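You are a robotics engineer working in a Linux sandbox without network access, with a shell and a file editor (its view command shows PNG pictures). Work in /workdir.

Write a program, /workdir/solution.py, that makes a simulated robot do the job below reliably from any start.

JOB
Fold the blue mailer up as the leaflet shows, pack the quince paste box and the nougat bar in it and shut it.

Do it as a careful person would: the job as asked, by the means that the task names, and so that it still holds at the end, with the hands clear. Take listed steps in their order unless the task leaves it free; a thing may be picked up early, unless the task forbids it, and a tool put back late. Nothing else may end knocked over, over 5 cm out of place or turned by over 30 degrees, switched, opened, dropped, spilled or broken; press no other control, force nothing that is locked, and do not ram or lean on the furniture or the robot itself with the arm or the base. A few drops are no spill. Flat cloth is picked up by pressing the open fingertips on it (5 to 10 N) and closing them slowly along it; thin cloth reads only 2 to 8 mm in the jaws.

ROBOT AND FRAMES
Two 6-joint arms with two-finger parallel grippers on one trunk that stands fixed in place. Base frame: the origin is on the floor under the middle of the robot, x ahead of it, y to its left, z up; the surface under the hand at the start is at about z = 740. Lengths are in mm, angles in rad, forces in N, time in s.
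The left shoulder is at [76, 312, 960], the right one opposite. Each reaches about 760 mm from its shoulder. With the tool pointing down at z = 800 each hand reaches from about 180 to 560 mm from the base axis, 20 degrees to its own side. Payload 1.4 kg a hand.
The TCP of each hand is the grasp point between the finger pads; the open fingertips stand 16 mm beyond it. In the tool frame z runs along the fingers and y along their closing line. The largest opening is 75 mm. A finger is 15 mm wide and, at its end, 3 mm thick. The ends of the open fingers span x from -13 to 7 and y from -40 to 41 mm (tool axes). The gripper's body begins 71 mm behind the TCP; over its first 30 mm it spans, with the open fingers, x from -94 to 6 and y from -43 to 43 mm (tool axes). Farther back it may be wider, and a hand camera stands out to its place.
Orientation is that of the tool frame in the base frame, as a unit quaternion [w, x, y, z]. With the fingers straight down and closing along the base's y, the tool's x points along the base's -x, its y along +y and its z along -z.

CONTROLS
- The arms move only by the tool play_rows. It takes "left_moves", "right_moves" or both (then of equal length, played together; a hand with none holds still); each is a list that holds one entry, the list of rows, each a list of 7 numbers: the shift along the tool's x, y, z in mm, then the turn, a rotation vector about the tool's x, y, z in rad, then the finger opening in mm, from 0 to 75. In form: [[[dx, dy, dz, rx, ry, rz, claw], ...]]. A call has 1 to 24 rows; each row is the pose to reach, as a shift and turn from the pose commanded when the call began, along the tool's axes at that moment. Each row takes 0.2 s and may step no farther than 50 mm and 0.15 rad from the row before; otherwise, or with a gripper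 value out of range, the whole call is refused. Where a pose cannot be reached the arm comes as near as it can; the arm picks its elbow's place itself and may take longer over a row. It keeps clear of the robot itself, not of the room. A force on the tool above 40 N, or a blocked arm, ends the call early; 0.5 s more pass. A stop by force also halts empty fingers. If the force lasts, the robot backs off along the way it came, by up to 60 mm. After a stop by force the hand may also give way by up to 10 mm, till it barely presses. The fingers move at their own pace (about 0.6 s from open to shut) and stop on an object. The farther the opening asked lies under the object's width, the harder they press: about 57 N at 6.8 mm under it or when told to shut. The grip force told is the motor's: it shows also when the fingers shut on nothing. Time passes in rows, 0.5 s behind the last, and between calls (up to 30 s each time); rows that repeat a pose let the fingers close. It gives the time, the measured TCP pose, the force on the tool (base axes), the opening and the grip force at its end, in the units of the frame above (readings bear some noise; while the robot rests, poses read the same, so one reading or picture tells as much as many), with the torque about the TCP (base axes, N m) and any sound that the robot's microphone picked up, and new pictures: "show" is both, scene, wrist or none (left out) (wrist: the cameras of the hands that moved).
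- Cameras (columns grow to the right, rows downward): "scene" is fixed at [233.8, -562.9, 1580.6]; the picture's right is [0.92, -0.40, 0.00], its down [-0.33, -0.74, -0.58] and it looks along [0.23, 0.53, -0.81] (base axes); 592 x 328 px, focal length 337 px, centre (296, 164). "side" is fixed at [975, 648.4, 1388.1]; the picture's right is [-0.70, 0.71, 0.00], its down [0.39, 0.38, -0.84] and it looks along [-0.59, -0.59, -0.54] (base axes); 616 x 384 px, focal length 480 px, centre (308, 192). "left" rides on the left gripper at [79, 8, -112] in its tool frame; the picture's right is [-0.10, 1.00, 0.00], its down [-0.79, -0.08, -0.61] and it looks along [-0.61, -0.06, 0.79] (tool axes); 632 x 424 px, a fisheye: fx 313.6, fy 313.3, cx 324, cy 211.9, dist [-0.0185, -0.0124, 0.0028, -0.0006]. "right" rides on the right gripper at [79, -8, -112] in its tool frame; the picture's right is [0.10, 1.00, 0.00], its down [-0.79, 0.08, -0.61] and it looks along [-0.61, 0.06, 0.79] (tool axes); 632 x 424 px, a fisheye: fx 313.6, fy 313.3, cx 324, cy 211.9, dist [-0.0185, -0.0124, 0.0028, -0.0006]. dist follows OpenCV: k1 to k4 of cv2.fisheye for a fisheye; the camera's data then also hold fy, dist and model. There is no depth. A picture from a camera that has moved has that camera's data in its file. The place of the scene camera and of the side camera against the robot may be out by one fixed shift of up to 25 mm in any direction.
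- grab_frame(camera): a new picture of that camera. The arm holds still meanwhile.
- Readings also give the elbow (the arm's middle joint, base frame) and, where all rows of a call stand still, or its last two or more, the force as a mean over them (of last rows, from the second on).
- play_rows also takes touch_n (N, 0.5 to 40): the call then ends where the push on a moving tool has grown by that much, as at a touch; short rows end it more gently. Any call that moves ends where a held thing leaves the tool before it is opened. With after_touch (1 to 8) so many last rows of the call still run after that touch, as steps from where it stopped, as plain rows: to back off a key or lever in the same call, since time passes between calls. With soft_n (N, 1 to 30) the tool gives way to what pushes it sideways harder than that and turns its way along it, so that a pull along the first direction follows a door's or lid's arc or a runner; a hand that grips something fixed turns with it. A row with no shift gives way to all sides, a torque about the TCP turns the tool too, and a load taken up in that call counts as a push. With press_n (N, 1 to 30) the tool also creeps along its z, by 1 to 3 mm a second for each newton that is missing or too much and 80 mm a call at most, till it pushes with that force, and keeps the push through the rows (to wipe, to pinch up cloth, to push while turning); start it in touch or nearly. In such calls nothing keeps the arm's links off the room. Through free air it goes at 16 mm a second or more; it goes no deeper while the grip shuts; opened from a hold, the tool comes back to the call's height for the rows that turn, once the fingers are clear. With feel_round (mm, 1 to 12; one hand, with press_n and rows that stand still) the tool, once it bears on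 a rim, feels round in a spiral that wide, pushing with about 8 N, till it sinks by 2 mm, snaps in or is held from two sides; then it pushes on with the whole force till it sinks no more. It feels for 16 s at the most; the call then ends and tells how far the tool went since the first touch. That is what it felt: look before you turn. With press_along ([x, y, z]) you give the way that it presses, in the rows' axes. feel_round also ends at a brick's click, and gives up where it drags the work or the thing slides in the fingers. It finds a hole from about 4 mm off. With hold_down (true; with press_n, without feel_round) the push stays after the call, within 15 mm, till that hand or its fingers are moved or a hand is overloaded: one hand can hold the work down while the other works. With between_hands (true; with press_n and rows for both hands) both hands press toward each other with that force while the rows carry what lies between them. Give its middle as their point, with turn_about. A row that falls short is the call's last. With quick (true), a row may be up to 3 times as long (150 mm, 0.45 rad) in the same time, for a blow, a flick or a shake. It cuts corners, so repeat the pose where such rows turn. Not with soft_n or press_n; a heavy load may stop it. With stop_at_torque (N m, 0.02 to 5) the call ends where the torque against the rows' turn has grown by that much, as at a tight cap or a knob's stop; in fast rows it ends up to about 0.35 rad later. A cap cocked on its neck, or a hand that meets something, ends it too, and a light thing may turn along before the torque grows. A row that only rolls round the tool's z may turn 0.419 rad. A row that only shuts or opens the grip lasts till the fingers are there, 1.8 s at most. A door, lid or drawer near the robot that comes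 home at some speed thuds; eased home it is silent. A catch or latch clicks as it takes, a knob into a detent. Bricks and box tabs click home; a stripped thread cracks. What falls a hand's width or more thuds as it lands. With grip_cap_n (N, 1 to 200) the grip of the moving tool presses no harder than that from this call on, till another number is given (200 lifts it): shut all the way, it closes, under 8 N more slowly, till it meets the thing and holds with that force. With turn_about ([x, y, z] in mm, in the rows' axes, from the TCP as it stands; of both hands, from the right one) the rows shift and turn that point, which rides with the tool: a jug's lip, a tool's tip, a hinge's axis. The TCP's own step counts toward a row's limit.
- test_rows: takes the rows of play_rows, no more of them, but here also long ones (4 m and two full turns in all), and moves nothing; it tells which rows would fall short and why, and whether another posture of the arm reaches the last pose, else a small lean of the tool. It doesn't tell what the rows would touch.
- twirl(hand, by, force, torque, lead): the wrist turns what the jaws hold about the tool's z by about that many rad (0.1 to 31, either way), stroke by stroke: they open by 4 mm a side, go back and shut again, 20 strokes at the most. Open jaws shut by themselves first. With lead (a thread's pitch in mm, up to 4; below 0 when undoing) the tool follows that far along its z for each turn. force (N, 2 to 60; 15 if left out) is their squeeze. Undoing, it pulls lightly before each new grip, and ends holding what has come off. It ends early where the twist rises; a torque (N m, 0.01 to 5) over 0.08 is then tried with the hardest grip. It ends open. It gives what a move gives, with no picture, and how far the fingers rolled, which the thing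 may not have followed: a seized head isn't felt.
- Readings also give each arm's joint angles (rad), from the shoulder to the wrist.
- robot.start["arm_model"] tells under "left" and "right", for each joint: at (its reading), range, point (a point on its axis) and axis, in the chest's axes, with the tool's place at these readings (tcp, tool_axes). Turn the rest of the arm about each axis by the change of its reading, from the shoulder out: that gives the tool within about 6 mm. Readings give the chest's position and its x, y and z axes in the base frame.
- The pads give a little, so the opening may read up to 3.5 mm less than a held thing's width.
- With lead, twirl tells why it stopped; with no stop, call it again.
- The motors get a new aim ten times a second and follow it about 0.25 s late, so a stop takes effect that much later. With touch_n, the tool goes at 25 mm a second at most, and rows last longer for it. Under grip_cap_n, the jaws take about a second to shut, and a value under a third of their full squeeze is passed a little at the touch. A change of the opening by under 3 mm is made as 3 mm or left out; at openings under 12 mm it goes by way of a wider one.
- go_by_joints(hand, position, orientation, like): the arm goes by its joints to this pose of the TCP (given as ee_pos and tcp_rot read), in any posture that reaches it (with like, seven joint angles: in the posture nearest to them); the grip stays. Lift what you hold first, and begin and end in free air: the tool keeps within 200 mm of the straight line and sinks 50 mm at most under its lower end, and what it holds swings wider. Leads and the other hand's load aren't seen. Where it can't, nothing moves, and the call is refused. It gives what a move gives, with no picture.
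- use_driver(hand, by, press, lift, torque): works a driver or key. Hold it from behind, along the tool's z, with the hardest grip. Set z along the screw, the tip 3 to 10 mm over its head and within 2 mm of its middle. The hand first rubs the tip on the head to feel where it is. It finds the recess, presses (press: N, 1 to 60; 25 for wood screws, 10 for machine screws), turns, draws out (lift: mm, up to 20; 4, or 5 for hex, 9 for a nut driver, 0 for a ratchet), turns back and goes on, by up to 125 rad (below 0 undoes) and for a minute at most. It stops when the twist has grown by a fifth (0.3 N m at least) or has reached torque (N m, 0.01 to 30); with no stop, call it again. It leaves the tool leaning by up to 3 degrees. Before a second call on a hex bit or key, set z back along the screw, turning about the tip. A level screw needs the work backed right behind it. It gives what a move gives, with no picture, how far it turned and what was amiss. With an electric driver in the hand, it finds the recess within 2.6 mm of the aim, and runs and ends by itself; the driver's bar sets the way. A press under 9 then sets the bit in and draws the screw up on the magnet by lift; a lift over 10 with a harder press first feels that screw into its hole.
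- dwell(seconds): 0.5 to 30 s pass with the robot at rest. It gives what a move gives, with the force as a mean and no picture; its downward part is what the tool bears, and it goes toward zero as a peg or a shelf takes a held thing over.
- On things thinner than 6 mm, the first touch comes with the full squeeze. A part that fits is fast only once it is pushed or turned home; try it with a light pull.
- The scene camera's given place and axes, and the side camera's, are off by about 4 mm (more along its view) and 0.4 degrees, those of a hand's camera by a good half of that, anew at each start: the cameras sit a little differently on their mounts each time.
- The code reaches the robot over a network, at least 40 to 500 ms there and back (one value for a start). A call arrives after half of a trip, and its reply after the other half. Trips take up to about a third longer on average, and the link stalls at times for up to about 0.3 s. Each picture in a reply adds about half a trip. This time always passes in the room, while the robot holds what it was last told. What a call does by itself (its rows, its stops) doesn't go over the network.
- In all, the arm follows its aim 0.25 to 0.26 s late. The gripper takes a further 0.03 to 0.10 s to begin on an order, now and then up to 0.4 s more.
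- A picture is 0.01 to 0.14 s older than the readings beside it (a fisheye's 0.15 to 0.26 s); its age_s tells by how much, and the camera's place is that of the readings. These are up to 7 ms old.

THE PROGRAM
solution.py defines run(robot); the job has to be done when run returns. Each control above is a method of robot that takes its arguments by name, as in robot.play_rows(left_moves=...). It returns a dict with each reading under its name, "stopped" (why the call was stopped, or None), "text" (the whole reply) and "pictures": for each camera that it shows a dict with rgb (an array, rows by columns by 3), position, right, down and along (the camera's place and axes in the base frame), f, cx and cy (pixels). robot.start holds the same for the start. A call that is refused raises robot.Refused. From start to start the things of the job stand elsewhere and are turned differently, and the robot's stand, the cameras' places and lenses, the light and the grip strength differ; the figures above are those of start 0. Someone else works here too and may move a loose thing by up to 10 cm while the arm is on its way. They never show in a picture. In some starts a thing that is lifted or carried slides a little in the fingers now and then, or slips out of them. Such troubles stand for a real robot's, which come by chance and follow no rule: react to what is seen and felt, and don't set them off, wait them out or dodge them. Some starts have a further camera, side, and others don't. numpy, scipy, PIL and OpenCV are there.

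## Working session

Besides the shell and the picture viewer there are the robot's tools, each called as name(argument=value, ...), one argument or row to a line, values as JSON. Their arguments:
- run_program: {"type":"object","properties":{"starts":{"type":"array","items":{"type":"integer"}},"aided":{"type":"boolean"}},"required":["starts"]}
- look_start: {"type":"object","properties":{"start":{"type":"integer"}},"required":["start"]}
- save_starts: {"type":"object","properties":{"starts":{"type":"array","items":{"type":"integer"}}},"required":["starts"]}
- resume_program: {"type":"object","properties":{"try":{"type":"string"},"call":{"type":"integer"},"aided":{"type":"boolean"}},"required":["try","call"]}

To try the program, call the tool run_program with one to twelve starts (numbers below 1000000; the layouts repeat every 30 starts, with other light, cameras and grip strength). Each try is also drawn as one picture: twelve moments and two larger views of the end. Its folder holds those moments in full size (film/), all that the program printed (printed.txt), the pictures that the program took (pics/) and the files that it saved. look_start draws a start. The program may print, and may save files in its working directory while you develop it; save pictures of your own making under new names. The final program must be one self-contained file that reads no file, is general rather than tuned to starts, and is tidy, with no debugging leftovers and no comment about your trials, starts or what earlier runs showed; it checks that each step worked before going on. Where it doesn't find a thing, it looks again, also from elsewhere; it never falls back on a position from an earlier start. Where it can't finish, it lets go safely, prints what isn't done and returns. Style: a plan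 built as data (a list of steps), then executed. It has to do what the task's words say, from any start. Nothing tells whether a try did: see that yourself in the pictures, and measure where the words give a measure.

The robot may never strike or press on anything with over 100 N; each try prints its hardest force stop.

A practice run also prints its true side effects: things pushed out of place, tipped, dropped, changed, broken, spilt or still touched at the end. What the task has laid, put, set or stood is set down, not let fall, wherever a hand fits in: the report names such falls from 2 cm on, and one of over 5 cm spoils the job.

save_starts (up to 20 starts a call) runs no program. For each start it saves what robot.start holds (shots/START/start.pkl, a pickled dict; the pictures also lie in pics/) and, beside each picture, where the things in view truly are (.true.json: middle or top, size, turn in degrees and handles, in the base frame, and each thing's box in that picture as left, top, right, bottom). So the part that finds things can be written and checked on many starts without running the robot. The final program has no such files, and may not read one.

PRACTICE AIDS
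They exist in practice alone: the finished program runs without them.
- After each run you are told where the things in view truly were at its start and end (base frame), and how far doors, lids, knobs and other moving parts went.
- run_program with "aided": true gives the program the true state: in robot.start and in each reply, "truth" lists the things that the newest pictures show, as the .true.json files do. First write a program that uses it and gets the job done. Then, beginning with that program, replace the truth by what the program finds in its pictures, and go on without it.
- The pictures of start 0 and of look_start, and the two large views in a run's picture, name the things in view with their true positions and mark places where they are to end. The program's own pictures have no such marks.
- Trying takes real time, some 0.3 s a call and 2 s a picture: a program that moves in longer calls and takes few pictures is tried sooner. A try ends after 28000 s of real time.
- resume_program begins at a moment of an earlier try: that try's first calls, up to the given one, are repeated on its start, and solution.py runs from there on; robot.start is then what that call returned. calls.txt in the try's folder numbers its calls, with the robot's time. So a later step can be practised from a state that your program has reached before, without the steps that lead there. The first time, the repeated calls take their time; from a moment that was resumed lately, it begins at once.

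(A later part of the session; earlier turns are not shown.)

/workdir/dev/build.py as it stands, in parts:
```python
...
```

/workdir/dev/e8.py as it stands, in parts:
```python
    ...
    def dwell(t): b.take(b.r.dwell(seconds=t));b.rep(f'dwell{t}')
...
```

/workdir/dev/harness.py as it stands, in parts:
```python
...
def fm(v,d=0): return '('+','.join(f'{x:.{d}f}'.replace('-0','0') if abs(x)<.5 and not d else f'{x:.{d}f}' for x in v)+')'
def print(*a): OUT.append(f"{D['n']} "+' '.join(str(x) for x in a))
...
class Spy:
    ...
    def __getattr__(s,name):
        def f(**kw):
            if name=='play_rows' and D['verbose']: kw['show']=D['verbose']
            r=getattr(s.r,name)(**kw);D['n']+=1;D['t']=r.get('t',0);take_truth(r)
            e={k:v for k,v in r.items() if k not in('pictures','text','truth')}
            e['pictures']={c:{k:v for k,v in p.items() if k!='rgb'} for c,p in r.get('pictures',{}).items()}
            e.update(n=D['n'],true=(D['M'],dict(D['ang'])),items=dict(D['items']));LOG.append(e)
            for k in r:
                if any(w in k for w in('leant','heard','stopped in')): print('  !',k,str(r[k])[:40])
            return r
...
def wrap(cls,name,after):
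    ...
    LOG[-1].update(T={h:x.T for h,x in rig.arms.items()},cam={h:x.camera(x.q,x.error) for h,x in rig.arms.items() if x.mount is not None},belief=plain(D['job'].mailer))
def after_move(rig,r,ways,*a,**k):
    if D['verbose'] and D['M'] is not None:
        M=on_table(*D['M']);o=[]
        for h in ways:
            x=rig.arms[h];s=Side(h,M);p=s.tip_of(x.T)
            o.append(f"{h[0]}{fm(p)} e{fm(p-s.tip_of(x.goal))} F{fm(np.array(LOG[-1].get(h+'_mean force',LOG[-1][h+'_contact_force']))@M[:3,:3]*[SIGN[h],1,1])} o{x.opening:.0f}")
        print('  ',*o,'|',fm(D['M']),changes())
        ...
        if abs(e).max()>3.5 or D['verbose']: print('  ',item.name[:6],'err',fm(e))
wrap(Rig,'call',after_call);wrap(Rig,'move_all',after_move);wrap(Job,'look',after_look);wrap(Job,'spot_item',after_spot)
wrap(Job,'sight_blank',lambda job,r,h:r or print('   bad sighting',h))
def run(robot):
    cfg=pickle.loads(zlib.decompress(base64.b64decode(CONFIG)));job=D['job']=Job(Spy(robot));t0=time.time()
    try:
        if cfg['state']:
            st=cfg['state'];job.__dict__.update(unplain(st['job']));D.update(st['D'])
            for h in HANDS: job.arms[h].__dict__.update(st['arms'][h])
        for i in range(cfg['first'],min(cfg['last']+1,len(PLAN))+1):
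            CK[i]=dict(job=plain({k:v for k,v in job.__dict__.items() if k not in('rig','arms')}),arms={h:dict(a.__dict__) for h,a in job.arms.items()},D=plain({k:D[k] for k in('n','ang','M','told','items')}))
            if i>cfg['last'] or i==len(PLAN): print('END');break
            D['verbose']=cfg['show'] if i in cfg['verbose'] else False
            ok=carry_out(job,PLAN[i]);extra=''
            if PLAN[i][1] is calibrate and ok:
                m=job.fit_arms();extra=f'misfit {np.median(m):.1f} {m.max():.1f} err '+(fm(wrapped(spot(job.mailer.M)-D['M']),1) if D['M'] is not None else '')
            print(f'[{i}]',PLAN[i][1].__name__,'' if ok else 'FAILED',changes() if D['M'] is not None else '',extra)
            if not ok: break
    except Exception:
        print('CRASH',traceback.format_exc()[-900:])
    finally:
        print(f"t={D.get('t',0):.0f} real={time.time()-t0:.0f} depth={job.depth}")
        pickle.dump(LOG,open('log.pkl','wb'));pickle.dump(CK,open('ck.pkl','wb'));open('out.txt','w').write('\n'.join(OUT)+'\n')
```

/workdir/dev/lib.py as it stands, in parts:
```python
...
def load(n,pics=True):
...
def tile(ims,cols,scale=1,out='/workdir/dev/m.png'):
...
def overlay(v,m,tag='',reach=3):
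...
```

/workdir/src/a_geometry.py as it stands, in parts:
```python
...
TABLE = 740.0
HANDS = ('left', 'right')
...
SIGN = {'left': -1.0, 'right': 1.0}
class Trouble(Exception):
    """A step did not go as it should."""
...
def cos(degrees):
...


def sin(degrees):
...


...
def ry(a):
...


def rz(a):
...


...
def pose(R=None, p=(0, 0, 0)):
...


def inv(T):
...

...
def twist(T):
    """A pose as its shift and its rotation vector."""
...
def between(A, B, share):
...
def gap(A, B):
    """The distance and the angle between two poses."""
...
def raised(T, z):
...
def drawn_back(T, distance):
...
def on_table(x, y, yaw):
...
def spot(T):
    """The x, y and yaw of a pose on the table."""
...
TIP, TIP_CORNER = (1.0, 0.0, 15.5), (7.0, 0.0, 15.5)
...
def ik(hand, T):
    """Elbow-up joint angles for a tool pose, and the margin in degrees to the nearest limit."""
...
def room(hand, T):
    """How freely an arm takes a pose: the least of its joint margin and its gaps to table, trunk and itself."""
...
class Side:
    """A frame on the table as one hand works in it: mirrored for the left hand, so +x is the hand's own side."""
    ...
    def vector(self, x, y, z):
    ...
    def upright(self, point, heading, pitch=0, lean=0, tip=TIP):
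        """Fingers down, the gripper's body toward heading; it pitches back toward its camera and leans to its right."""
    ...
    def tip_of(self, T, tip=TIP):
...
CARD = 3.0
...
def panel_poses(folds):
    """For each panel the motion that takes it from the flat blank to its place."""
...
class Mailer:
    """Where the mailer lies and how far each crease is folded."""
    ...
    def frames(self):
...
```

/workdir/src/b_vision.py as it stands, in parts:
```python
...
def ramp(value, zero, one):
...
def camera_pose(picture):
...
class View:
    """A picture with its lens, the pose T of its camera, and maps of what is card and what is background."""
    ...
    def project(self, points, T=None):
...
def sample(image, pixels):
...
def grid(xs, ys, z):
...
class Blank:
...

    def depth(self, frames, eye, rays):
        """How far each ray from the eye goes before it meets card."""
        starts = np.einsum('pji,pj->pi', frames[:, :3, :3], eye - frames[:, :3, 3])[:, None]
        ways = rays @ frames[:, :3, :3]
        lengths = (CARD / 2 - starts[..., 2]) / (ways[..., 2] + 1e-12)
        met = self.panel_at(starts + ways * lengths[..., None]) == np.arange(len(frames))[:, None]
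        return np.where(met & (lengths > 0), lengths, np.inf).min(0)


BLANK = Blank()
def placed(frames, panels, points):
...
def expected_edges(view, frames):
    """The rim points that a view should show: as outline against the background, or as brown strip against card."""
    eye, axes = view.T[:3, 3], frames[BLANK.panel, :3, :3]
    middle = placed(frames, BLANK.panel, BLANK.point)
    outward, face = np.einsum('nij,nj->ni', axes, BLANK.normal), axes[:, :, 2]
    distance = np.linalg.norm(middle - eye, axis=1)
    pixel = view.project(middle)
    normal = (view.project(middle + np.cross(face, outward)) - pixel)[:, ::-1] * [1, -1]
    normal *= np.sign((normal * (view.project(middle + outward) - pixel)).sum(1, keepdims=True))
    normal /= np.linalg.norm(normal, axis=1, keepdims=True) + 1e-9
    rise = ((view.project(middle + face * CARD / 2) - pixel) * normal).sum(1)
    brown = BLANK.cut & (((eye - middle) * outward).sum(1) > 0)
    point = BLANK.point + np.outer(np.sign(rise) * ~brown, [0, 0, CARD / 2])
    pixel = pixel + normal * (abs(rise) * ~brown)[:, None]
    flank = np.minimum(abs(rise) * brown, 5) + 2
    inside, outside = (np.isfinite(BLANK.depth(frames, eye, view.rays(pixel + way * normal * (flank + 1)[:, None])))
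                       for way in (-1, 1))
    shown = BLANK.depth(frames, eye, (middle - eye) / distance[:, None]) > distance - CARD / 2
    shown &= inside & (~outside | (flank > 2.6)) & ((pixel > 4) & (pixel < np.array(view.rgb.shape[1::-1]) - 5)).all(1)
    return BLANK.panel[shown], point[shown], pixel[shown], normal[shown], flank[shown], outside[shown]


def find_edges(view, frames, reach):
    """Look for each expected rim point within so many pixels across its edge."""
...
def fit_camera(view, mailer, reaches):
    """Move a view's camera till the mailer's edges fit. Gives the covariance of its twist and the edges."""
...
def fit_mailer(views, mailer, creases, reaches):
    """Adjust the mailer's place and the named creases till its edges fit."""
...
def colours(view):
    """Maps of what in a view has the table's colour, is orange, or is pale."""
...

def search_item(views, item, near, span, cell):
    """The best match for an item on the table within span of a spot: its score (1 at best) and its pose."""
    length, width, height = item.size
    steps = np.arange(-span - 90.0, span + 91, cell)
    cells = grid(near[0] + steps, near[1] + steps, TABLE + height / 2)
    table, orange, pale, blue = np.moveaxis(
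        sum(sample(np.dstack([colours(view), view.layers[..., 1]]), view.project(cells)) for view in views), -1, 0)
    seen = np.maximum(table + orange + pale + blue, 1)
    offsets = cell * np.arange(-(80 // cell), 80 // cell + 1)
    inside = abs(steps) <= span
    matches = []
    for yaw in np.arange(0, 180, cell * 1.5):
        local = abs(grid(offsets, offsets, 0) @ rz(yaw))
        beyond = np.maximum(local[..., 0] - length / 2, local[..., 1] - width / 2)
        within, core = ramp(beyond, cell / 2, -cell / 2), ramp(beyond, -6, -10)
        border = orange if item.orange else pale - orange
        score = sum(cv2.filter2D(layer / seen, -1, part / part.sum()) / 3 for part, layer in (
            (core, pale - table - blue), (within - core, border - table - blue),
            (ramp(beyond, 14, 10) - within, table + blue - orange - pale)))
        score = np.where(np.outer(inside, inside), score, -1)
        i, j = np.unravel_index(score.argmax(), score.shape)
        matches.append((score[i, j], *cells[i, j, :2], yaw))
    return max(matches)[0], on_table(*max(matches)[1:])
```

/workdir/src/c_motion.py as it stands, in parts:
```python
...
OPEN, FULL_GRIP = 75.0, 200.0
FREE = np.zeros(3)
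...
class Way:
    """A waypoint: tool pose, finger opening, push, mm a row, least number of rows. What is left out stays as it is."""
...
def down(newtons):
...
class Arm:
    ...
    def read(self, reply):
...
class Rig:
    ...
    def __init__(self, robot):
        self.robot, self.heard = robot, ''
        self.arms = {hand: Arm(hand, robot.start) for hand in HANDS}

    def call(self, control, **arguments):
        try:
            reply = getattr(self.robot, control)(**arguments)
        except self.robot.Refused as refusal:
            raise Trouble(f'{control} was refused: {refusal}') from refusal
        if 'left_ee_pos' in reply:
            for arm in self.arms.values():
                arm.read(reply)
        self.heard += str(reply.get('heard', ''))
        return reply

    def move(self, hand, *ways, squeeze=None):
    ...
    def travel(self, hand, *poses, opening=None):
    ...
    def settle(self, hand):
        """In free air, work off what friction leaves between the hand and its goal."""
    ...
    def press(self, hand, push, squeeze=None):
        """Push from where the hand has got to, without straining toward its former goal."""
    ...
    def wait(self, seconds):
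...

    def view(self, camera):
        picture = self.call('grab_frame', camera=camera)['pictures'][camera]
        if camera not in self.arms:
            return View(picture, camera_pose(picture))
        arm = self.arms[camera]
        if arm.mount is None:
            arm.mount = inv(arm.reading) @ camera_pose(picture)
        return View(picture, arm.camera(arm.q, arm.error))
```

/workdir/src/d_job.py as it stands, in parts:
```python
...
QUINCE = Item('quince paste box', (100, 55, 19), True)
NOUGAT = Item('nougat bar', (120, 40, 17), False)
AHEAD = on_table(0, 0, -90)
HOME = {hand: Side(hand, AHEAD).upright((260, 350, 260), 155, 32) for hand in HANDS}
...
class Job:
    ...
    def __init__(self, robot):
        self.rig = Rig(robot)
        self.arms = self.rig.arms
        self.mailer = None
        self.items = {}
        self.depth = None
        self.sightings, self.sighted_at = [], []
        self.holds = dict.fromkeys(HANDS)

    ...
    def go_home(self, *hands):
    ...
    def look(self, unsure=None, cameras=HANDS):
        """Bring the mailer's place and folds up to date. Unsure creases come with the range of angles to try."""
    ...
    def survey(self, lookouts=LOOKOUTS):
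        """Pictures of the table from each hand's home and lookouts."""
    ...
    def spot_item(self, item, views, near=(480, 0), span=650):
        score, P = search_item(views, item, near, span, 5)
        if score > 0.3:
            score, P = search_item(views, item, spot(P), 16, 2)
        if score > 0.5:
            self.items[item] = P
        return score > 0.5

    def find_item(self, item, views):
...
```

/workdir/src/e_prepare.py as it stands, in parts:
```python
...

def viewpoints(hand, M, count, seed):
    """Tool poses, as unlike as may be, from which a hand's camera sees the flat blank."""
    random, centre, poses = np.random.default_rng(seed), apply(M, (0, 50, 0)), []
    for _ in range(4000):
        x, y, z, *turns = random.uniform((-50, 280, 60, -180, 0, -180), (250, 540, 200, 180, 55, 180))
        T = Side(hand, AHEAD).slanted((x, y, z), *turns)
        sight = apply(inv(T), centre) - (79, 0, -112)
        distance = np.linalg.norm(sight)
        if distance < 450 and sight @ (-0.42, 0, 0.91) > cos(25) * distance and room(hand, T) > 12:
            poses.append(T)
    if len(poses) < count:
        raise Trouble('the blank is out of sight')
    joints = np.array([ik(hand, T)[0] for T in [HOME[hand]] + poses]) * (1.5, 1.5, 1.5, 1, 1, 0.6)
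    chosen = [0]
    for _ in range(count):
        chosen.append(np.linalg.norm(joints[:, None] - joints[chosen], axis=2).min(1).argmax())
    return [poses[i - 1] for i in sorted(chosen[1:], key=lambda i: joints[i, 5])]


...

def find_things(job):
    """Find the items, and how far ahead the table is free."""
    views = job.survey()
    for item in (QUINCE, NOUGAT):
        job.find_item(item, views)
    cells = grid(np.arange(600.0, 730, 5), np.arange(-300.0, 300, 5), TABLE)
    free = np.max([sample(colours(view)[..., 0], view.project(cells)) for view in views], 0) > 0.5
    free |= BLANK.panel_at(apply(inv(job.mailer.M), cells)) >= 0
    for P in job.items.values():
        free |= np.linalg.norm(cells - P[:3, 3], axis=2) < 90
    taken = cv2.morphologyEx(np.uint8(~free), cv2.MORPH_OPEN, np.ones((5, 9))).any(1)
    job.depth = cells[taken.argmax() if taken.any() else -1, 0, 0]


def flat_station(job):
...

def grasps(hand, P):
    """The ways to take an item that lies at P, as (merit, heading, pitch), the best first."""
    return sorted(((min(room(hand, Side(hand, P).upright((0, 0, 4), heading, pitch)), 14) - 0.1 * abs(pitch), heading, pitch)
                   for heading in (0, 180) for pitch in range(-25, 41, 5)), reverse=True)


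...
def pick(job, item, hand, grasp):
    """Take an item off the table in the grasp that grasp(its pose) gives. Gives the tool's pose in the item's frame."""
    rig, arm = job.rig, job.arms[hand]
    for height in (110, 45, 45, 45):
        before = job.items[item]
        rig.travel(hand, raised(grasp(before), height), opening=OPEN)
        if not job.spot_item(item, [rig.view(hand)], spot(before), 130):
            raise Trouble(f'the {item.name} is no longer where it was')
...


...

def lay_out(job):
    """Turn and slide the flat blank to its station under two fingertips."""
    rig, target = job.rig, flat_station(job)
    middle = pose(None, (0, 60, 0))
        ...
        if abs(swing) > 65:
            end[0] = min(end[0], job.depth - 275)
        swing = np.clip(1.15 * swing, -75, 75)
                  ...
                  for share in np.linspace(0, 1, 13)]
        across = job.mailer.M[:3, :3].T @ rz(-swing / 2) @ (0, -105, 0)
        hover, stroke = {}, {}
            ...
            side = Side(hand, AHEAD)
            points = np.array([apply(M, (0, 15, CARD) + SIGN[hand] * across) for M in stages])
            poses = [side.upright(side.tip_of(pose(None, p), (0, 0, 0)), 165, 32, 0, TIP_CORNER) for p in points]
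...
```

View /workdir/dev/m.png

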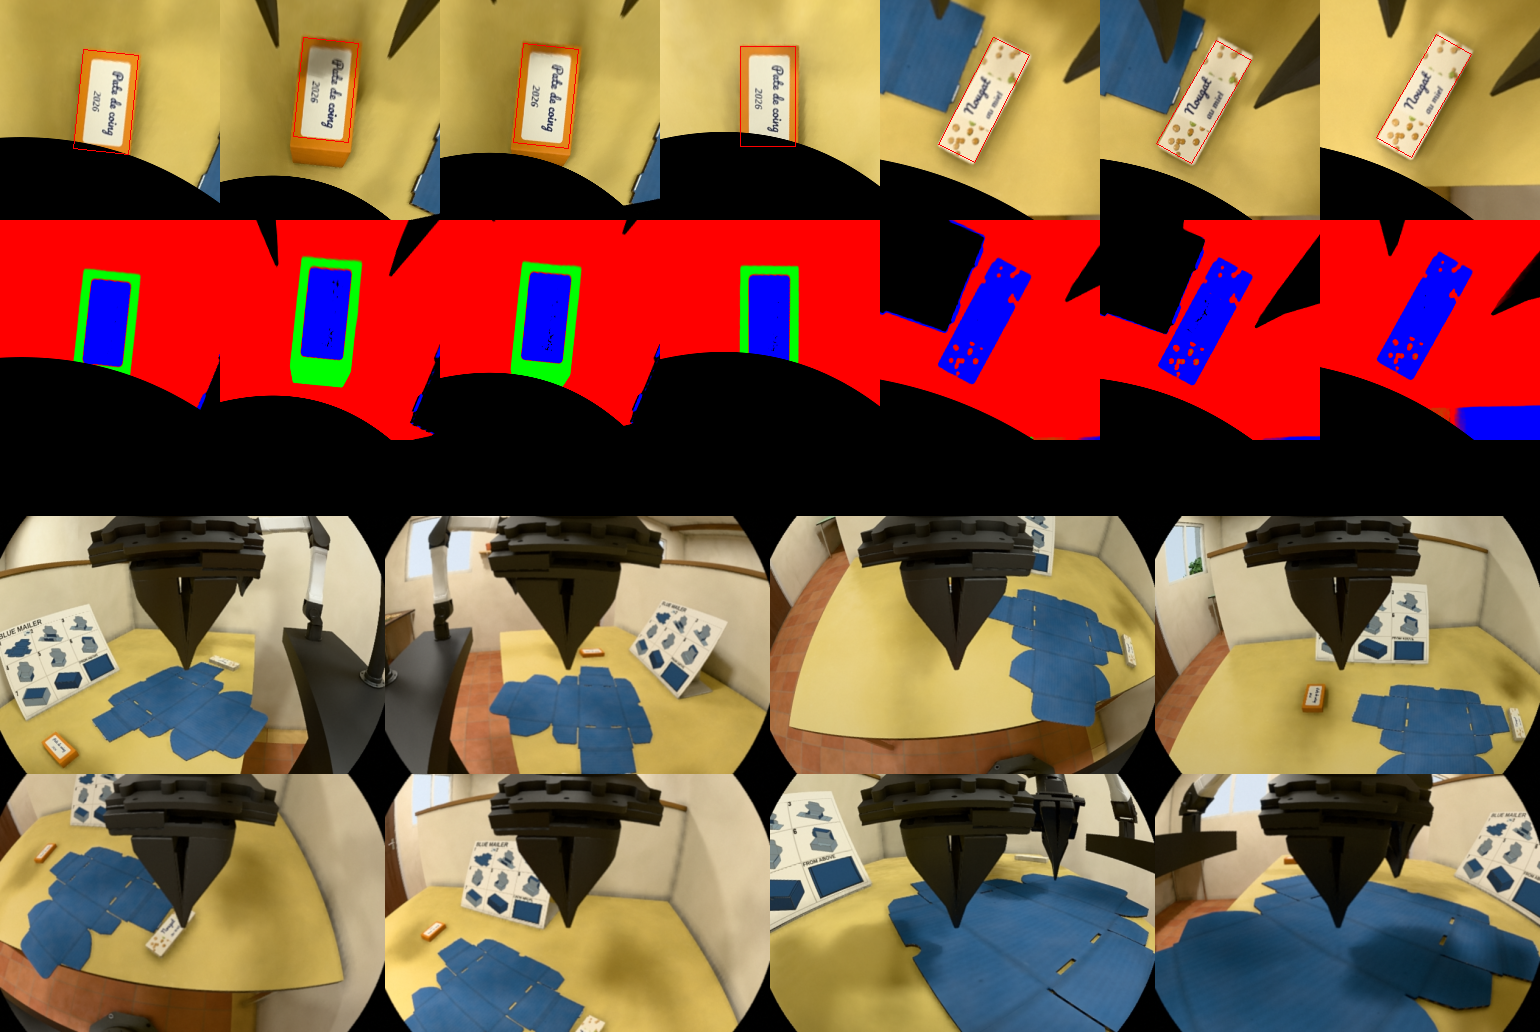

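```bash
cd /workdir/dev && cat > v6.py <<'E'
from lib import *
L={e['n']:e for e in load(54)};V=[]
for n in (121,122):
    e=L[n];c=list(e['pictures'])[0];V.append(View(e['pictures'][c],e['cam'][c]));print(e['pictures'][c]['age_s'],'left_ee_pos' in e)
    print(twist(inv(e['cam'][c])@camera_pose(e['pictures'][c]))*[1,1,1,57,57,57])
m0=Mailer(*L[120]['belief'][1:]);m=fit_mailer(V,m0,[],(14,10,7,5,3,2));print(spot(m0.M),spot(m.M))
for v in V:
    e=find_edges(v,m.frames(),3);print(len(e.panel),len(e.missing))
tile([overlay(v,m0) for v in V],2)
for v in V:
    T=v.T;cov,e=fit_camera(v,m0,(14,10,7,5,3,2));print(twist(inv(T)@v.T)*[1,1,1,57,57,57],len(e.panel),len(e.missing))
print({k:v for k,v in L[122].items() if k not in('pictures','true','belief','T','cam','items')})
E
python3 v6.py
```

```text
0.203 False
[ 6.8  5.1  3.5 -0.4 -3.7  3.3]
0.167 False
[-2.8  0.2 -6.6  0.5  1.2  0.4]
[498.3  32.5 130. ] [499.5  30.  129.9]
188 26
40 143
[-0.8 -1.1 -2.1 -0.   0.  -0.3] 186 27
[-4.6  1.8  1.4 -0.9 -0.3 -0.6] 160 29
{'stopped': None, 'taken': '', 'n': 122}
```

View /workdir/dev/m.png

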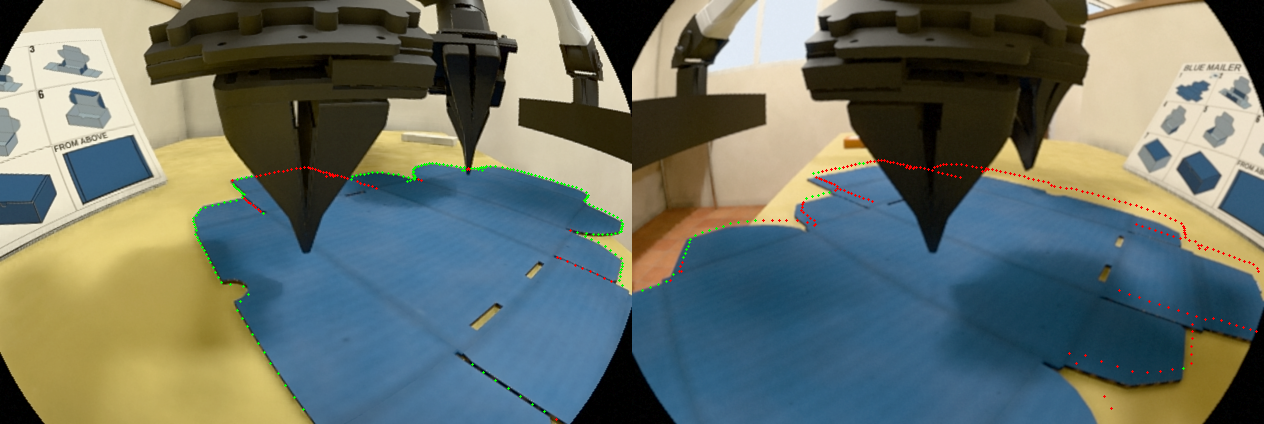

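```bash
cd /workdir/dev && cat > v7.py <<'E'
from lib import *
h='right'
def onF(s,a,pitch,r=35,x=40): return s.upright((x,-59-r*cos(a),1.5+r*sin(a)),180,pitch,a-90)
def W(s,a,x=100,o=3):
    phi=np.interp(a,[0,10,30,70],[-5,0,8,20]);w=np.interp(a,[4,12,25,45,70,100,125,148],[35,28,20,15,8,-3,-18,-35])
    F=s.M@pose(None,[0,-np.interp(a,[87,112],[0,20]),0])@panel_poses({'back':a,'lid':np.interp(a,[0,12,100,135],[0,6,6,-1]),'right wing':w})['right wing']
    return Side('right',F).upright((x,192,0),90,-phi,90,(1,-o/2,15.5))
for yaw in(-115,-128,-140):
  for cx in(370,425):
    for cy in(-40,20,80):
        M=on_table(cx,cy,yaw);s=Side(h,M);l=Side('left',M)
        f=lambda Ts,h=h:','.join(str(int(room(h,T))) for T in Ts)
        print(yaw,cx,cy,'pry',f(s.upright((40,-52,3),180,p,a,(7,-34,15.5)) for p in(15,30) for a in(0,60)),'F',f(onF(s,a,15) for a in(45,55,152)),'B',f([s.upright((150,192,28),90,5,54,(1,-15,15.5))]+[W(s,a) for a in(30,60,90,120,152)]),'L',f([onF(l,90,15),onF(l,90,33,x=60),l.upright((30,-5,3),90,32,0,TIP_CORNER),l.upright((65,-15,3),180,35,0,TIP_CORNER)],'left'))
print(Side(h,pose()).upright((0,0,0),180,0,0)[:3,1])
E
python3 v7.py; cat g6.py; cat ../runs/040_start13/out.txt | head -24
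```

```text
-115 370 -40 pry 25,13,17,25 F 0,0,0 B 37,26,27,18,3,-1 L 48,38,40,35
-115 370 20 pry 25,16,17,23 F 0,0,0 B 41,33,36,19,7,1 L 41,28,40,27
-115 370 80 pry 25,17,17,24 F 0,0,-8 B 46,35,38,23,16,1 L 32,16,40,16
-115 425 -40 pry 61,-6,45,23 F 12,23,-25 B 37,26,28,31,15,8 L 42,33,41,31
-115 425 20 pry 61,-14,45,24 F 12,23,-20 B 41,33,35,31,18,16 L 36,24,41,23
-115 425 80 pry 54,-16,45,23 F 12,23,-30 B 45,35,43,35,25,20 L 28,13,41,14
-128 370 -40 pry 13,28,0,23 F 0,0,15 B 40,33,20,5,-2,1 L 32,20,41,19
-128 370 20 pry 13,26,0,26 F 0,0,15 B 37,28,20,9,6,1 L 25,11,41,11
-128 370 80 pry 13,27,0,27 F 0,0,15 B 34,23,23,16,17,1 L 16,0,41,2
-128 425 -40 pry 48,21,36,23 F 4,14,6 B 42,35,33,17,7,10 L 27,15,41,15
-128 425 20 pry 48,27,36,25 F 4,14,12 B 46,35,33,20,14,14 L 20,7,41,8
-128 425 80 pry 48,26,36,27 F 4,14,11 B 46,33,35,26,24,14 L 12,-1,41,0
-140 370 -40 pry 8,26,0,27 F 0,0,15 B 22,15,6,-1,0,0 L 18,5,41,6
-140 370 20 pry 8,28,0,27 F 0,0,15 B 17,9,7,5,2,0 L 11,-3,41,-1
-140 370 80 pry 8,30,0,27 F -14,0,15 B 16,7,12,8,2,0 L 2,-12,41,-9
-140 425 -40 pry 42,26,27,27 F 5,13,15 B 34,26,18,8,7,15 L 14,1,41,-2
-140 425 20 pry 42,27,27,27 F 5,13,15 B 30,19,19,14,17,15 L 7,-6,41,-4
-140 425 80 pry 42,29,27,27 F -18,-8,15 B 29,17,23,23,29,15 L 0,-13,41,-11
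[-0. -1.  0.]
from geo import *
import itertools
h='left'
def clr(h,T,o,folds,M,skip=('base',)):
    q,mg,ap=arm_parts(h,T);p=np.vstack([surf(V,14) for n,V in ap[3:]]);best=clear(T,o,folds,M,skip);PP=panel_poses(folds)
    for k in('L','T','lW','rW'):
        l=apply(inv(M@PP[k]),p);best=min(best,(int(np.hypot(np.maximum(poly_dist(l,PANELS[k][3]),0),abs(l[:,2]-1.5)).min()),'w'+k))
    return best
if __name__=='__main__':
  M=pose(rz(rad(-102)),[413,100,740]);R=[]
  for x,y,(hd,pi),l in itertools.product((60,78),(-30,-18),((180,25),(180,35),(165,30),(195,30),(10,-10),(10,-22),(25,-10),(25,-22),(40,-10)),(-10,0,10)):
    T=hp(h,M,(x,y,3),hd,pi,l);s=score(h,T)[0]
    if s>8: R.append((clr(h,T,0,dict(F=88,B=93,L=8,lfe=-10,lI=20),M,('base','lO')),s,x,y,hd,pi,l))
  for r in sorted(R,reverse=True)[:14]: print(r)
129 hold l(-64,-19,5) e(-3,-1,-1) F(0,1,15) o0 | 413 100 741 -100 0 lfe-15 lI20 F89 rfe-15 rI18 rW10
130 hold l(-65,-20,4) e(0,-1,-1) F(1,0,24) o0 | 413 100 741 -100 0
133 in [130.9 192.7   6.8] r(122,194,19) e(1,1,2) F(2,-3,1) o30 | 413 100 741 -100 0
134 slot r(95,191,22) e(-2,-1,1) F(1,2,0) o2 | 413 101 741 -100 0 B4 L3 rW34
135 up r(99,170,70) e(0,1,-8) F(-2,3,-3) o3 | 413 101 741 -100 0 B24 L9 rW20
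136 up r(102,106,120) e(3,-1,-6) F(0,4,-2) o2 | 413 101 741 -100 0 B63 L6 rW11
137 up r(106,61,128) e(7,3,-7) F(1,5,-1) o3 | 410 100 741 -102 0 B80 lW-10 L9 rW4
138 pinch r(106,60,127) e(7,2,-8) F(-2,4,5) o2 | 410 100 741 -102 0 L11
141 left out r(105,58,127) e(6,0,-8) F(1,2,7) o2 | 409 101 741 -101 0 lW-1
142 a100 r(104,15,124) e(5,-3,-8) F(1,3,6) o2 | 402 102 741 -99 0 B103 L2 rW-1
143 a115 r(104,-19,116) e(5,0,-7) F(1,2,2) o2 | 392 104 741 -100 0 B116 rW-10
144 a130 r(102,-41,105) e(4,2,-2) F(1,1,1) o2 | 387 107 741 -99 0 B126 rW-19
145 a150 r(92,-68,83) e(-5,4,7) F(2,-1,5) o2 | 382 119 741 -97 0 lbe-2 B138 L12 rbe-2 rW-30
147 back r(100,30,129) e(0,-1,-6) F(0,-1,2) o2 | 399 114 743 -105 1 B92 L2 rW-6
148 off | 399 114 741 -105 0 B82 rW-8
151 gripF l(-58,-62,33) e(1,-2,-3) F(0,0,1) o2 | 396 115 741 -105 0
152 swing 87 l(-57,-66,34) e(2,-5,-3) F(1,2,-1) o2 | 392 115 742 -105 0
153 carry l(-59,-63,35) e(0,-2,-2) F(-2,-1,0) o2 | 396 12 742 -91 1 B79
154 hold l(-61,-66,32) e(-2,-2,-3) F(0,0,7) o2 | 396 13 741 -91 0
156 behind r(137,100,28) e(1,-3,-4) F(0,-1,1) o0 | 396 13 741 -91 0
157 be r(137,70,29) e(3,-4,-3) F(2,3,-1) o0 | 396 13 742 -91 0 B96 rbe17
158 be r(143,57,38) e(12,12,6) F(3,4,0) o0 | 395 13 746 -91 4 F92 L3 rbe22
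159 be r(140,47,37) e(23,19,7) F(6,2,0) o0 | 395 13 745 -91 3 rbe34
160 be r(93,25,27) e(0,1,-1) F(2,-1,0) o0 | 396 14 742 -91 0 F88 B79 L-0 rbe100
```

```bash
cd /workdir/src && python3 - <<'E'
def sub(f,*pairs):
    s=open(f).read()
    for a,b in zip(pairs[::2],pairs[1::2]):
        if isinstance(a,tuple): i=s.index(a[0]);j=s.index(a[1],i) if a[1] else len(s);s=s[:i]+b+s[j:]
        else: assert s.count(a)==1,(f,a,s.count(a));s=s.replace(a,b)
    open(f,'w').write(s)
import inspect
open('/workdir/dev/ed.py','w').write('''import glob
def sub(f,*pairs):
    """sub('b', old, new, (from, upto), new, ...)"""
    f=glob.glob(f'/workdir/src/{f}_*.py')[0] if len(f)==1 else f
    s=open(f).read()
    for a,b in zip(pairs[::2],pairs[1::2]):
        if isinstance(a,tuple): i=s.index(a[0]);j=s.index(a[1],i+1) if a[1] else len(s);s=s[:i]+b+s[j:]
        else: assert s.count(a)==1,(f,a,s.count(a));s=s.replace(a,b)
    open(f,'w').write(s)
''')
sub('c_motion.py',
"self.robot, self.heard = robot, ''","self.robot, self.heard, self.at_rest = robot, '', True",
"        self.heard += str","        self.at_rest = control == 'dwell' or (control == 'grab_frame' and self.at_rest)\n        self.heard += str",
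"    def view(self, camera):\n","    def view(self, camera):\n        if not self.at_rest:\n            self.wait(0.5)\n")
sub('b_vision.py',
"def depth(self, frames, eye, rays):\n        \"\"\"How far each ray from the eye goes before it meets card.","def depth(self, frames, eye, rays, level=CARD / 2):\n        \"\"\"How far each ray from the eye goes before it meets card, at a level within its thickness.",
"(CARD / 2 - starts[..., 2])","(level - starts[..., 2])",
"    distance = np.linalg.norm(middle - eye, axis=1)\n","",
"    shown = BLANK.depth(frames, eye, (middle - eye) / distance[:, None]) > distance - CARD / 2\n",
"""    sight = placed(frames, BLANK.panel, point) + 0.4 * outward - eye
    distance = np.linalg.norm(sight, axis=1)
    shown = np.minimum(*(BLANK.depth(frames, eye, sight / distance[:, None], z) for z in (0, CARD))) > distance - 2
""",
("def search_item",None),'''def search_item(view, item, near, span, cell, floor=TABLE):
    """The best match for an item within span of a spot: its score (1 at best) and its pose."""
    length, width, height = item.size
    steps = np.arange(-span - 90.0, span + 91, cell)
    cells = grid(near[0] + steps, near[1] + steps, floor + height)
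    table, orange, pale, blue = np.moveaxis(sample(np.dstack([colours(view), view.layers[..., 1]]), view.project(cells)), -1, 0)
    eye = view.T[:3, 3] - (near[0], near[1], floor)
    side_face = eye * height / eye[2] * (span < 200)
    offsets = cell * np.arange(-(90 // cell), 90 // cell + 1)
    matches = []
    for yaw in np.arange(0, 180, cell * 1.5):
        beyond = [(abs((grid(offsets, offsets, 0) - share * side_face) @ rz(yaw))[..., :2] - (length / 2, width / 2)).max(2)
                  for share in (0, 0.5, 1)]
        core, beyond = ramp(beyond[0], -6, -10), np.min(beyond, 0)
        within = ramp(beyond, cell / 2, -cell / 2)
        score = sum(cv2.filter2D(layer, -1, part / part.sum()) / 3 for part, layer in (
            (core, pale - table - blue),
            (within - core, (orange if item.orange else pale - orange) - table - blue),
            (ramp(beyond, 16, 12) - within, table + blue - orange - pale)))
        score = np.where(np.outer(abs(steps) <= span, abs(steps) <= span), score, -1)
        i, j = np.unravel_index(score.argmax(), score.shape)
        matches.append((score[i, j], *cells[i, j, :2], yaw))
    return max(matches)[0], on_table(*max(matches)[1:])


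''')
sub('d_job.py',"        self.depth = None\n","",
("        score, P = search_item(views","        if score > 0.5"),'''        rough = [(view, search_item(view, item, near, span, 5)[1]) for view in views]
        score, P = max((search_item(view, item, spot(P), 16, 2) for view, P in rough), key=lambda match: match[0])
''')
sub('e_prepare.py',
("def find_things","def grasps"),'''def find_items(job):
    views = job.survey()
    for item in (QUINCE, NOUGAT):
        job.find_item(item, views)


''',
"rig.travel(hand, raised(grasp(before), height), opening=OPEN)","rig.travel(hand, drawn_back(grasp(before), height), opening=OPEN)",
"for height in (110, 45, 45, 45):","for height in (100, 50, 50, 50):",
"def lay_out(job):","def lay_out(job, station):",
"rig, target = job.rig, flat_station(job)","rig, target = job.rig, on_table(*station)",
"end[0] = min(end[0], job.depth - 275)","end[0] = station[0]",
"(0, -105, 0)","(0, -88, 0)","(0, 15, CARD)","(0, 40, CARD)",
"def viewpoints(hand, M, count, seed):","def viewpoints(hand, M, count, seed):",
"(-0.42, 0, 0.91) > cos(25)","(-0.36, 0, 0.93) > cos(20)")
sub('../dev/harness.py',' depth={job.depth}','',"D['t']=r.get('t',0)","D['t']=r.get('t',D.get('t',0))",
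"wrap(Rig,'call',after_call);","""def after_cmd(arm,C,T,push):
    r=room(arm.hand,T)
    if r<D.get('room',(4,))[0]: D['room']=(round(r),arm.hand,fm(np.degrees(ik(arm.hand,T)[0])),fm(T[:3,3]))
    D.setdefault('rows',[]).append((arm.hand,T,arm.grip))
wrap(Arm,'command_for',after_cmd)
wrap(Rig,'call',after_call);""",
"def after_move(rig,r,ways,*a,**k):\n","def after_move(rig,r,ways,*a,**k):\n    if 'room' in D: print('  ROOM',*D.pop('room'))\n    LOG[-1]['rows']=D.pop('rows')\n")
E
cat > f_walls.py <<'E'
# ---------------------------------------------------------------- holding the mailer

def on_front(side, angle, x, pitch, reach=35):
    """Fingers either side of the front wall, with their tips at that reach from its crease."""
    return side.upright((x, -59 - reach * cos(angle), CARD / 2 + reach * sin(angle)), 180, pitch, angle - 90)


def on_side_wall(side, y, z, pitch=28):
    """Fingers either side of the double wall on the hand's own side."""
    return side.upright((94.8, y, z), 90, pitch, 0, (4, 0, 15.5))


def check_pinch(job, hand, what, thickness=CARD):
    if not thickness - 2 < job.arms[hand].opening < thickness + 4:
        raise Trouble(f'the fingers do not have {what}')


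def let_go(job, hand):
    """Ease a hand off whatever it touches, draw it back along its fingers, and take it home."""
    arm = job.arms[hand]
    if max(gap(arm.goal, HOME[hand])) > 1:
        job.rig.press(hand, FREE)
        opening = min(arm.opening + 24, OPEN) if arm.opening > arm.grip + 1 else None
        job.rig.move(hand, Way(opening=opening, rows=3), Way(drawn_back(arm.goal, 65), pace=12))
        job.rig.travel(hand, pose(None, Side(hand, AHEAD).vector(70, 0, 30)) @ arm.goal)
        job.go_home(hand)
    job.holds[hand] = None


def hold_front(job, hand, x=60, pitch=33):
    if job.holds[hand] == ('front', x, pitch):
        return
    for each in HANDS:
        let_go(job, each)
    job.look()
    for _ in range(3):
        job.rig.travel(hand, on_front(job.side(hand), 89, x + 30, pitch, 90), opening=34)
        if job.look() < 12:
            break
    T = on_front(job.side(hand), 89, x, pitch)
    job.rig.move(hand, drawn_back(T, 45), Way(T, pace=9), Way(), squeeze=FULL_GRIP)
    job.rig.settle(hand)
    job.rig.move(hand, Way(opening=0, rows=5), Way(push=down(3)))
    check_pinch(job, hand, 'the front wall')
    job.holds[hand] = ('front', x, pitch)


def hold_side_wall(job, hand):
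    if job.holds[hand] == 'side':
        return
    let_go(job, hand)
    job.look()
    side = job.side(hand)
    job.rig.travel(hand, side.upright((200, -40, 130), 110, 30), on_side_wall(side, -33, 95), opening=40)
    job.rig.move(hand, Way(on_side_wall(side, -8, 25), pace=12), Way(), Way(opening=0, rows=5), squeeze=FULL_GRIP)
    check_pinch(job, hand, 'the side wall', 10)
    job.holds[hand] = 'side'


def carry(job, hand, station):
    """Slide the held mailer to a station."""
    target = on_table(*station)
    if max(gap(job.mailer.M, target)) > 6:
        grip = inv(job.mailer.M) @ job.arms[hand].goal
        count = int(max(np.divide(gap(job.mailer.M, target), (12, 4)))) + 2
        job.rig.move(hand, *(Way(between(job.mailer.M, target, share) @ grip, push=down(3))
                             for share in np.linspace(0, 1, count)), Way())
        job.mailer.M = target
        job.look()


def tilt(job, hand, angle):
    """Tip the held mailer toward the hand, so that its far side comes off the table. Gives the way back down."""
    level, pivot = job.arms[hand].goal, job.mailer.M @ pose(None, (105 * SIGN[hand], 0, 0))
    tipped = pivot @ pose(ry(SIGN[hand] * angle)) @ inv(pivot) @ level
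    job.rig.move(hand, Way(push=FREE), Way(tipped, pace=2), Way())
    return Way(level, pace=2)


# ---------------------------------------------------------------- front and back wall

def pry_front(job, station):
    """Start the front wall: one fingertip bears on the base, the other grips the wall's edge and rolls it up."""
    hand, rig, x = 'right', job.rig, -45
    lay_out(job, station)

    def astride(z):
        return job.side(hand).upright((x, -88.3, z), 180, 28, -1.8, TIP_CORNER)

    for _ in range(3):
        rig.travel(hand, drawn_back(astride(0), 45), opening=OPEN)
        if job.look() < 12:
            break
    rig.move(hand, astride(20), Way(astride(7), pace=3), Way(rows=2), squeeze=FULL_GRIP)
    rig.settle(hand)
    rig.move(hand, Way(astride(1.5), pace=2), Way(push=down(20), rows=4), Way())
    rig.move(hand, Way(opening=0, rows=7), squeeze=14)
    side, heel = job.side(hand), (7, -job.arms[hand].opening / 2, 15.5)
    pivot = side.tip_of(job.arms[hand].T, heel)
    for part in np.split(np.arange(3, 61, 3), 4):
        rig.move(hand, *(side.upright(pivot, 180, 28, lean, heel) for lean in part))
    rig.wait(4)
    rig.move(hand, Way(opening=OPEN, rows=3))
    let_go(job, hand)
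    job.look({'front': (0, 50)})
    if job.mailer.folds['front'] < 14:
        raise Trouble('the front wall has not come up')


def fold_front(job):
    """Pinch the front wall and bend it so far over that it springs back to upright."""
    hand, rig, x, pitch = 'right', job.rig, -45, 15
    angle = job.mailer.folds['front']
    start = max(angle, 55)

    def around(opening):
        edge = np.array([x, -59 - 62 * cos(angle), 62 * sin(angle)])
        tip = edge + min(24, (edge[2] - 6) / sin(start)) * np.array([0, cos(start), -sin(start)])
        return job.side(hand).upright(tip, 180, pitch, start - 90, (1, opening / 2 - 4, 15.5))

    rig.travel(hand, drawn_back(around(36), 60), opening=36)
    job.look()
    side = job.side(hand)
    rig.move(hand, drawn_back(around(36), 35), Way(around(36), pace=6), Way(), squeeze=FULL_GRIP)
    rig.move(hand, Way(on_front(side, start, x, pitch, 39), opening=0, rows=4), Way(rows=3), Way(push=down(4)))
    check_pinch(job, hand, 'the front wall')
    for part in np.split(np.linspace(start, 152, 24), 4):
        rig.move(hand, *(on_front(side, a, x, pitch, 39) for a in part))
    rig.wait(15)
    rig.move(hand, *(on_front(side, a, x, pitch, 39) for a in np.linspace(152, 96, 13)))
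    rig.move(hand, Way(opening=36, push=FREE, rows=3))
    let_go(job, hand)
    job.mailer.folds['front'] = 88
    job.look({'front': (20, 110), 'left front ear': (-40, 10), 'right front ear': (-40, 10)})
    if job.mailer.folds['front'] < 84:
        raise Trouble('the front wall does not stand upright')


def on_wing(M, back, x=100, opening=CARD):
    """The right hand's pose on the lid's wing as it takes the back wall to an angle; the wing bends to suit the wrist."""
    folds = {'back': back, 'lid': np.interp(back, (0, 12, 100, 135), (0, 6, 6, 0)),
             'right wing': np.interp(back, (4, 12, 25, 45, 70, 100, 125, 148), (35, 28, 20, 15, 8, -3, -18, -35))}
    wing = Side('right', M @ panel_poses(folds)['right wing'])
    return wing.upright((x, 192, 0), 90, -np.interp(back, (0, 10, 30, 70), (-5, 0, 8, 20)), 90, (1, -opening / 2, 15.5))


def fold_back(job, station):
    """Raise the back wall by the lid's wing, and bend it so far over that it springs back to upright."""
    rig = job.rig
    hold_front(job, 'left', 40, 15)
    carry(job, 'left', station)
    M, right, left = job.mailer.M, job.side('right'), job.side('left')

    def beside(x, z):
        return right.upright((x, 192, z), 90, 3, 56, (1, -22, 15.5))

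    def pin(z):
        return left.upright((30, -5, z), 90, 32, 0, TIP_CORNER)

    lower = tilt(job, 'left', 6)
    rig.travel('right', beside(200, 70), opening=44)
    rig.move('right', beside(160, 14), Way(beside(108, 12), pace=7), Way())
    rig.move('right', Way(on_wing(M, 7, 98), opening=14, rows=3), Way(on_wing(M, 7), opening=0, rows=7), squeeze=14)
    check_pinch(job, 'right', 'the wing')
    rig.move('left', lower, Way(opening=30, rows=3), Way(drawn_back(lower.T, 60), pace=12))
    rig.travel('left', pin(90), opening=0)
    rig.move('left', pin(20), Way(pin(3), pace=3), Way(push=down(5), rows=2), Way())
    rig.press('left', down(16))
    rig.press('left', down(24))
    for part in np.split(np.linspace(10, 92, 21), 3):
        rig.move('right', *(Way(on_wing(M, a), push=right.vector(0, -sin(a), cos(a)) * 2) for a in part))
    rig.move('right', Way(push=right.vector(0, -2, -7), rows=3), squeeze=25)
    check_pinch(job, 'right', 'the wing')
    let_go(job, 'left')
    for part in np.split(np.linspace(96, 150, 16), 4):
        rig.move('right', *(Way(on_wing(M @ pose(None, (0, -20 * ramp(a, 92, 115), 0)), a),
                                push=right.vector(0, -2 * ramp(a, 120, 100), -7)) for a in part))
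    rig.wait(15)
    M = M @ pose(None, (0, -20, 0))
    rig.move('right', *(Way(on_wing(M, a), push=down(3)) for a in np.linspace(146, 96, 11)))
    rig.move('right', Way(opening=44, push=FREE, rows=3), on_wing(M, 88))
    let_go(job, 'right')
    job.mailer = Mailer(M, {**job.mailer.folds, 'back': 86})
    job.look({'back': (0, 110), 'left back ear': (-40, 10), 'right back ear': (-40, 10), 'right wing': (-30, 20)})
    if job.mailer.folds['back'] < 84:
        raise Trouble('the back wall does not stand upright')


E
python3 - <<'E'
import sys;sys.path.insert(0,'/workdir/dev')
from ed import sub
sub('z',("PLAN = [","def carry_out"),'''FRONT_STATION = (375, -45, -130)
BACK_STATION = (372, 70, -122)

PLAN = [
    ('find the blank and measure the arms', calibrate, (6,)),
    ('find the items', find_items, ()),
    ('set the quince paste box aside', set_aside, (QUINCE,)),
    ('set the nougat bar aside', set_aside, (NOUGAT,)),
    ('lay the blank out', lay_out, (FRONT_STATION,)),
    ('measure the arms at the station', calibrate, (9,)),
    ('start the front wall', pry_front, (FRONT_STATION,)),
    ('fold the front wall up', fold_front, ()),
    ('fold the back wall up', fold_back, (BACK_STATION,)),
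]


''')
E
cd ../dev; python3 build.py v=6-8
```

```text
(no output)
```

run_program(
  starts=[12],
  aided=true,
)

```text
start 12: the program ran to its end; ended at 669 s after 326 calls; force stops 0; side effects: none; picture: runs/055_start12/film.png
truly, at the start (base frame, mm): blue mailer middle [533.0, -36.0, 741.0], turned 67.0 degrees; quince paste box middle [668.0, 288.0, 749.0], turned 173.0 degrees; blue mailer inside top [529.0, -35.0, 743.0], turned 67.0 degrees; nougat bar middle [401.0, -265.0, 748.0], turned -29.0 degrees; blue mailer left back ear middle [403.0, -113.0, 741.0], turned to 0.0 degrees (shut 90.0, open 0.0); blue mailer left inner wall middle [454.0, -219.0, 741.0], turned to 0.0 degrees (shut 90.0, open 0.0); blue mailer left lid wing middle [324.0, -67.0, 741.0], turned to 0.0 degrees (shut 90.0, open 0.0); blue mailer left wall top middle [468.0, -188.0, 741.0], turned to 0.0 degrees (shut 90.0, open 0.0); blue mailer left outer wall middle [482.0, -156.0, 741.0], turned to -0.0 degrees (shut 90.0, open 0.0); blue mailer back wall middle [450.0, -1.0, 741.0], turned to -0.0 degrees (shut 90.0, open 0.0); blue mailer lid middle [368.0, 34.0, 741.0], turned to -0.0 degrees (shut 90.0, open 0.0); blue mailer left front ear middle [567.0, -183.0, 741.0], turned to -0.0 degrees (shut 90.0, open 0.0); blue mailer tuck flap middle [290.0, 68.0, 741.0], turned to -0.0 degrees (shut 90.0, open 0.0); blue mailer front wall middle [616.0, -72.0, 741.0], turned to 0.0 degrees (shut 90.0, open 0.0); blue mailer right lid wing middle [411.0, 136.0, 741.0], turned to 0.0 degrees (shut 90.0, open 0.0); blue mailer right back ear middle [499.0, 110.0, 741.0], turned to 0.0 degrees (shut 90.0, open 0.0)
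truly, at the end (base frame, mm): blue mailer middle [374.0, -45.0, 742.0], turned -132.0 degrees; quince paste box middle [384.0, 438.0, 749.0], turned 180.0 degrees; blue mailer inside top [377.0, -48.0, 743.0], turned -132.0 degrees; nougat bar middle [375.0, -440.0, 748.0], turned -29.0 degrees; blue mailer right back ear middle [359.0, -195.0, 742.0], turned to 0.2 degrees (shut 90.0, open 0.0); blue mailer right lid wing middle [433.0, -248.0, 742.0], turned to 0.1 degrees (shut 90.0, open 0.0); blue mailer right inner wall middle [240.0, -193.0, 742.0], turned to 0.0 degrees (shut 90.0, open 0.0); blue mailer right wall top middle [263.0, -167.0, 742.0], turned to 0.0 degrees (shut 90.0, open 0.0); blue mailer right outer wall middle [287.0, -141.0, 742.0], turned to 0.1 degrees (shut 90.0, open 0.0); blue mailer left front ear middle [390.0, 104.0, 748.0], turned to 0.0 degrees (shut 90.0, open 0.0); blue mailer back wall middle [441.0, -106.0, 742.0], turned to -0.0 degrees (shut 90.0, open 0.0); blue mailer lid middle [507.0, -166.0, 742.0], turned to 0.0 degrees (shut 90.0, open 0.0); blue mailer right front ear middle [227.0, -75.0, 748.0], turned to 0.0 degrees (shut 90.0, open 0.0); blue mailer left inner wall middle [508.0, 102.0, 742.0], turned to -0.0 degrees (shut 90.0, open 0.0); blue mailer left wall top middle [485.0, 77.0, 742.0], turned to 0.0 degrees (shut 90.0, open 0.0); blue mailer left outer wall middle [462.0, 51.0, 742.0], turned to 0.0 degrees (shut 90.0, open 0.0)
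truly, parts that move: blue mailer left back ear turns from 90 (shut) to 0 (open) degrees: 0 at the start, 0 to 0.2 on the way, 0.2 at the end; blue mailer left inner wall turns from 90 (shut) to 0 (open) degrees: 0 at the start, 0 to 0 on the way, -0 at the end; blue mailer left lid wing turns from 90 (shut) to 0 (open) degrees: 0 at the start, 0 to 0.2 on the way, 0.2 at the end; blue mailer left wall top turns from 90 (shut) to 0 (open) degrees: 0 at the start, 0 to 0 on the way, 0 at the end; blue mailer left outer wall turns from 90 (shut) to 0 (open) degrees: -0 at the start, -0 to 0.1 on the way, 0 at the end; blue mailer back wall turns from 90 (shut) to 0 (open) degrees: -0 at the start, -0 to -0 on the way, -0 at the end; blue mailer lid turns from 90 (shut) to 0 (open) degrees: -0 at the start, -0 to -0 on the way, 0 at the end; blue mailer left front ear turns from 90 (shut) to 0 (open) degrees: -0 at the start, -0 to -0 on the way, 0 at the end
```

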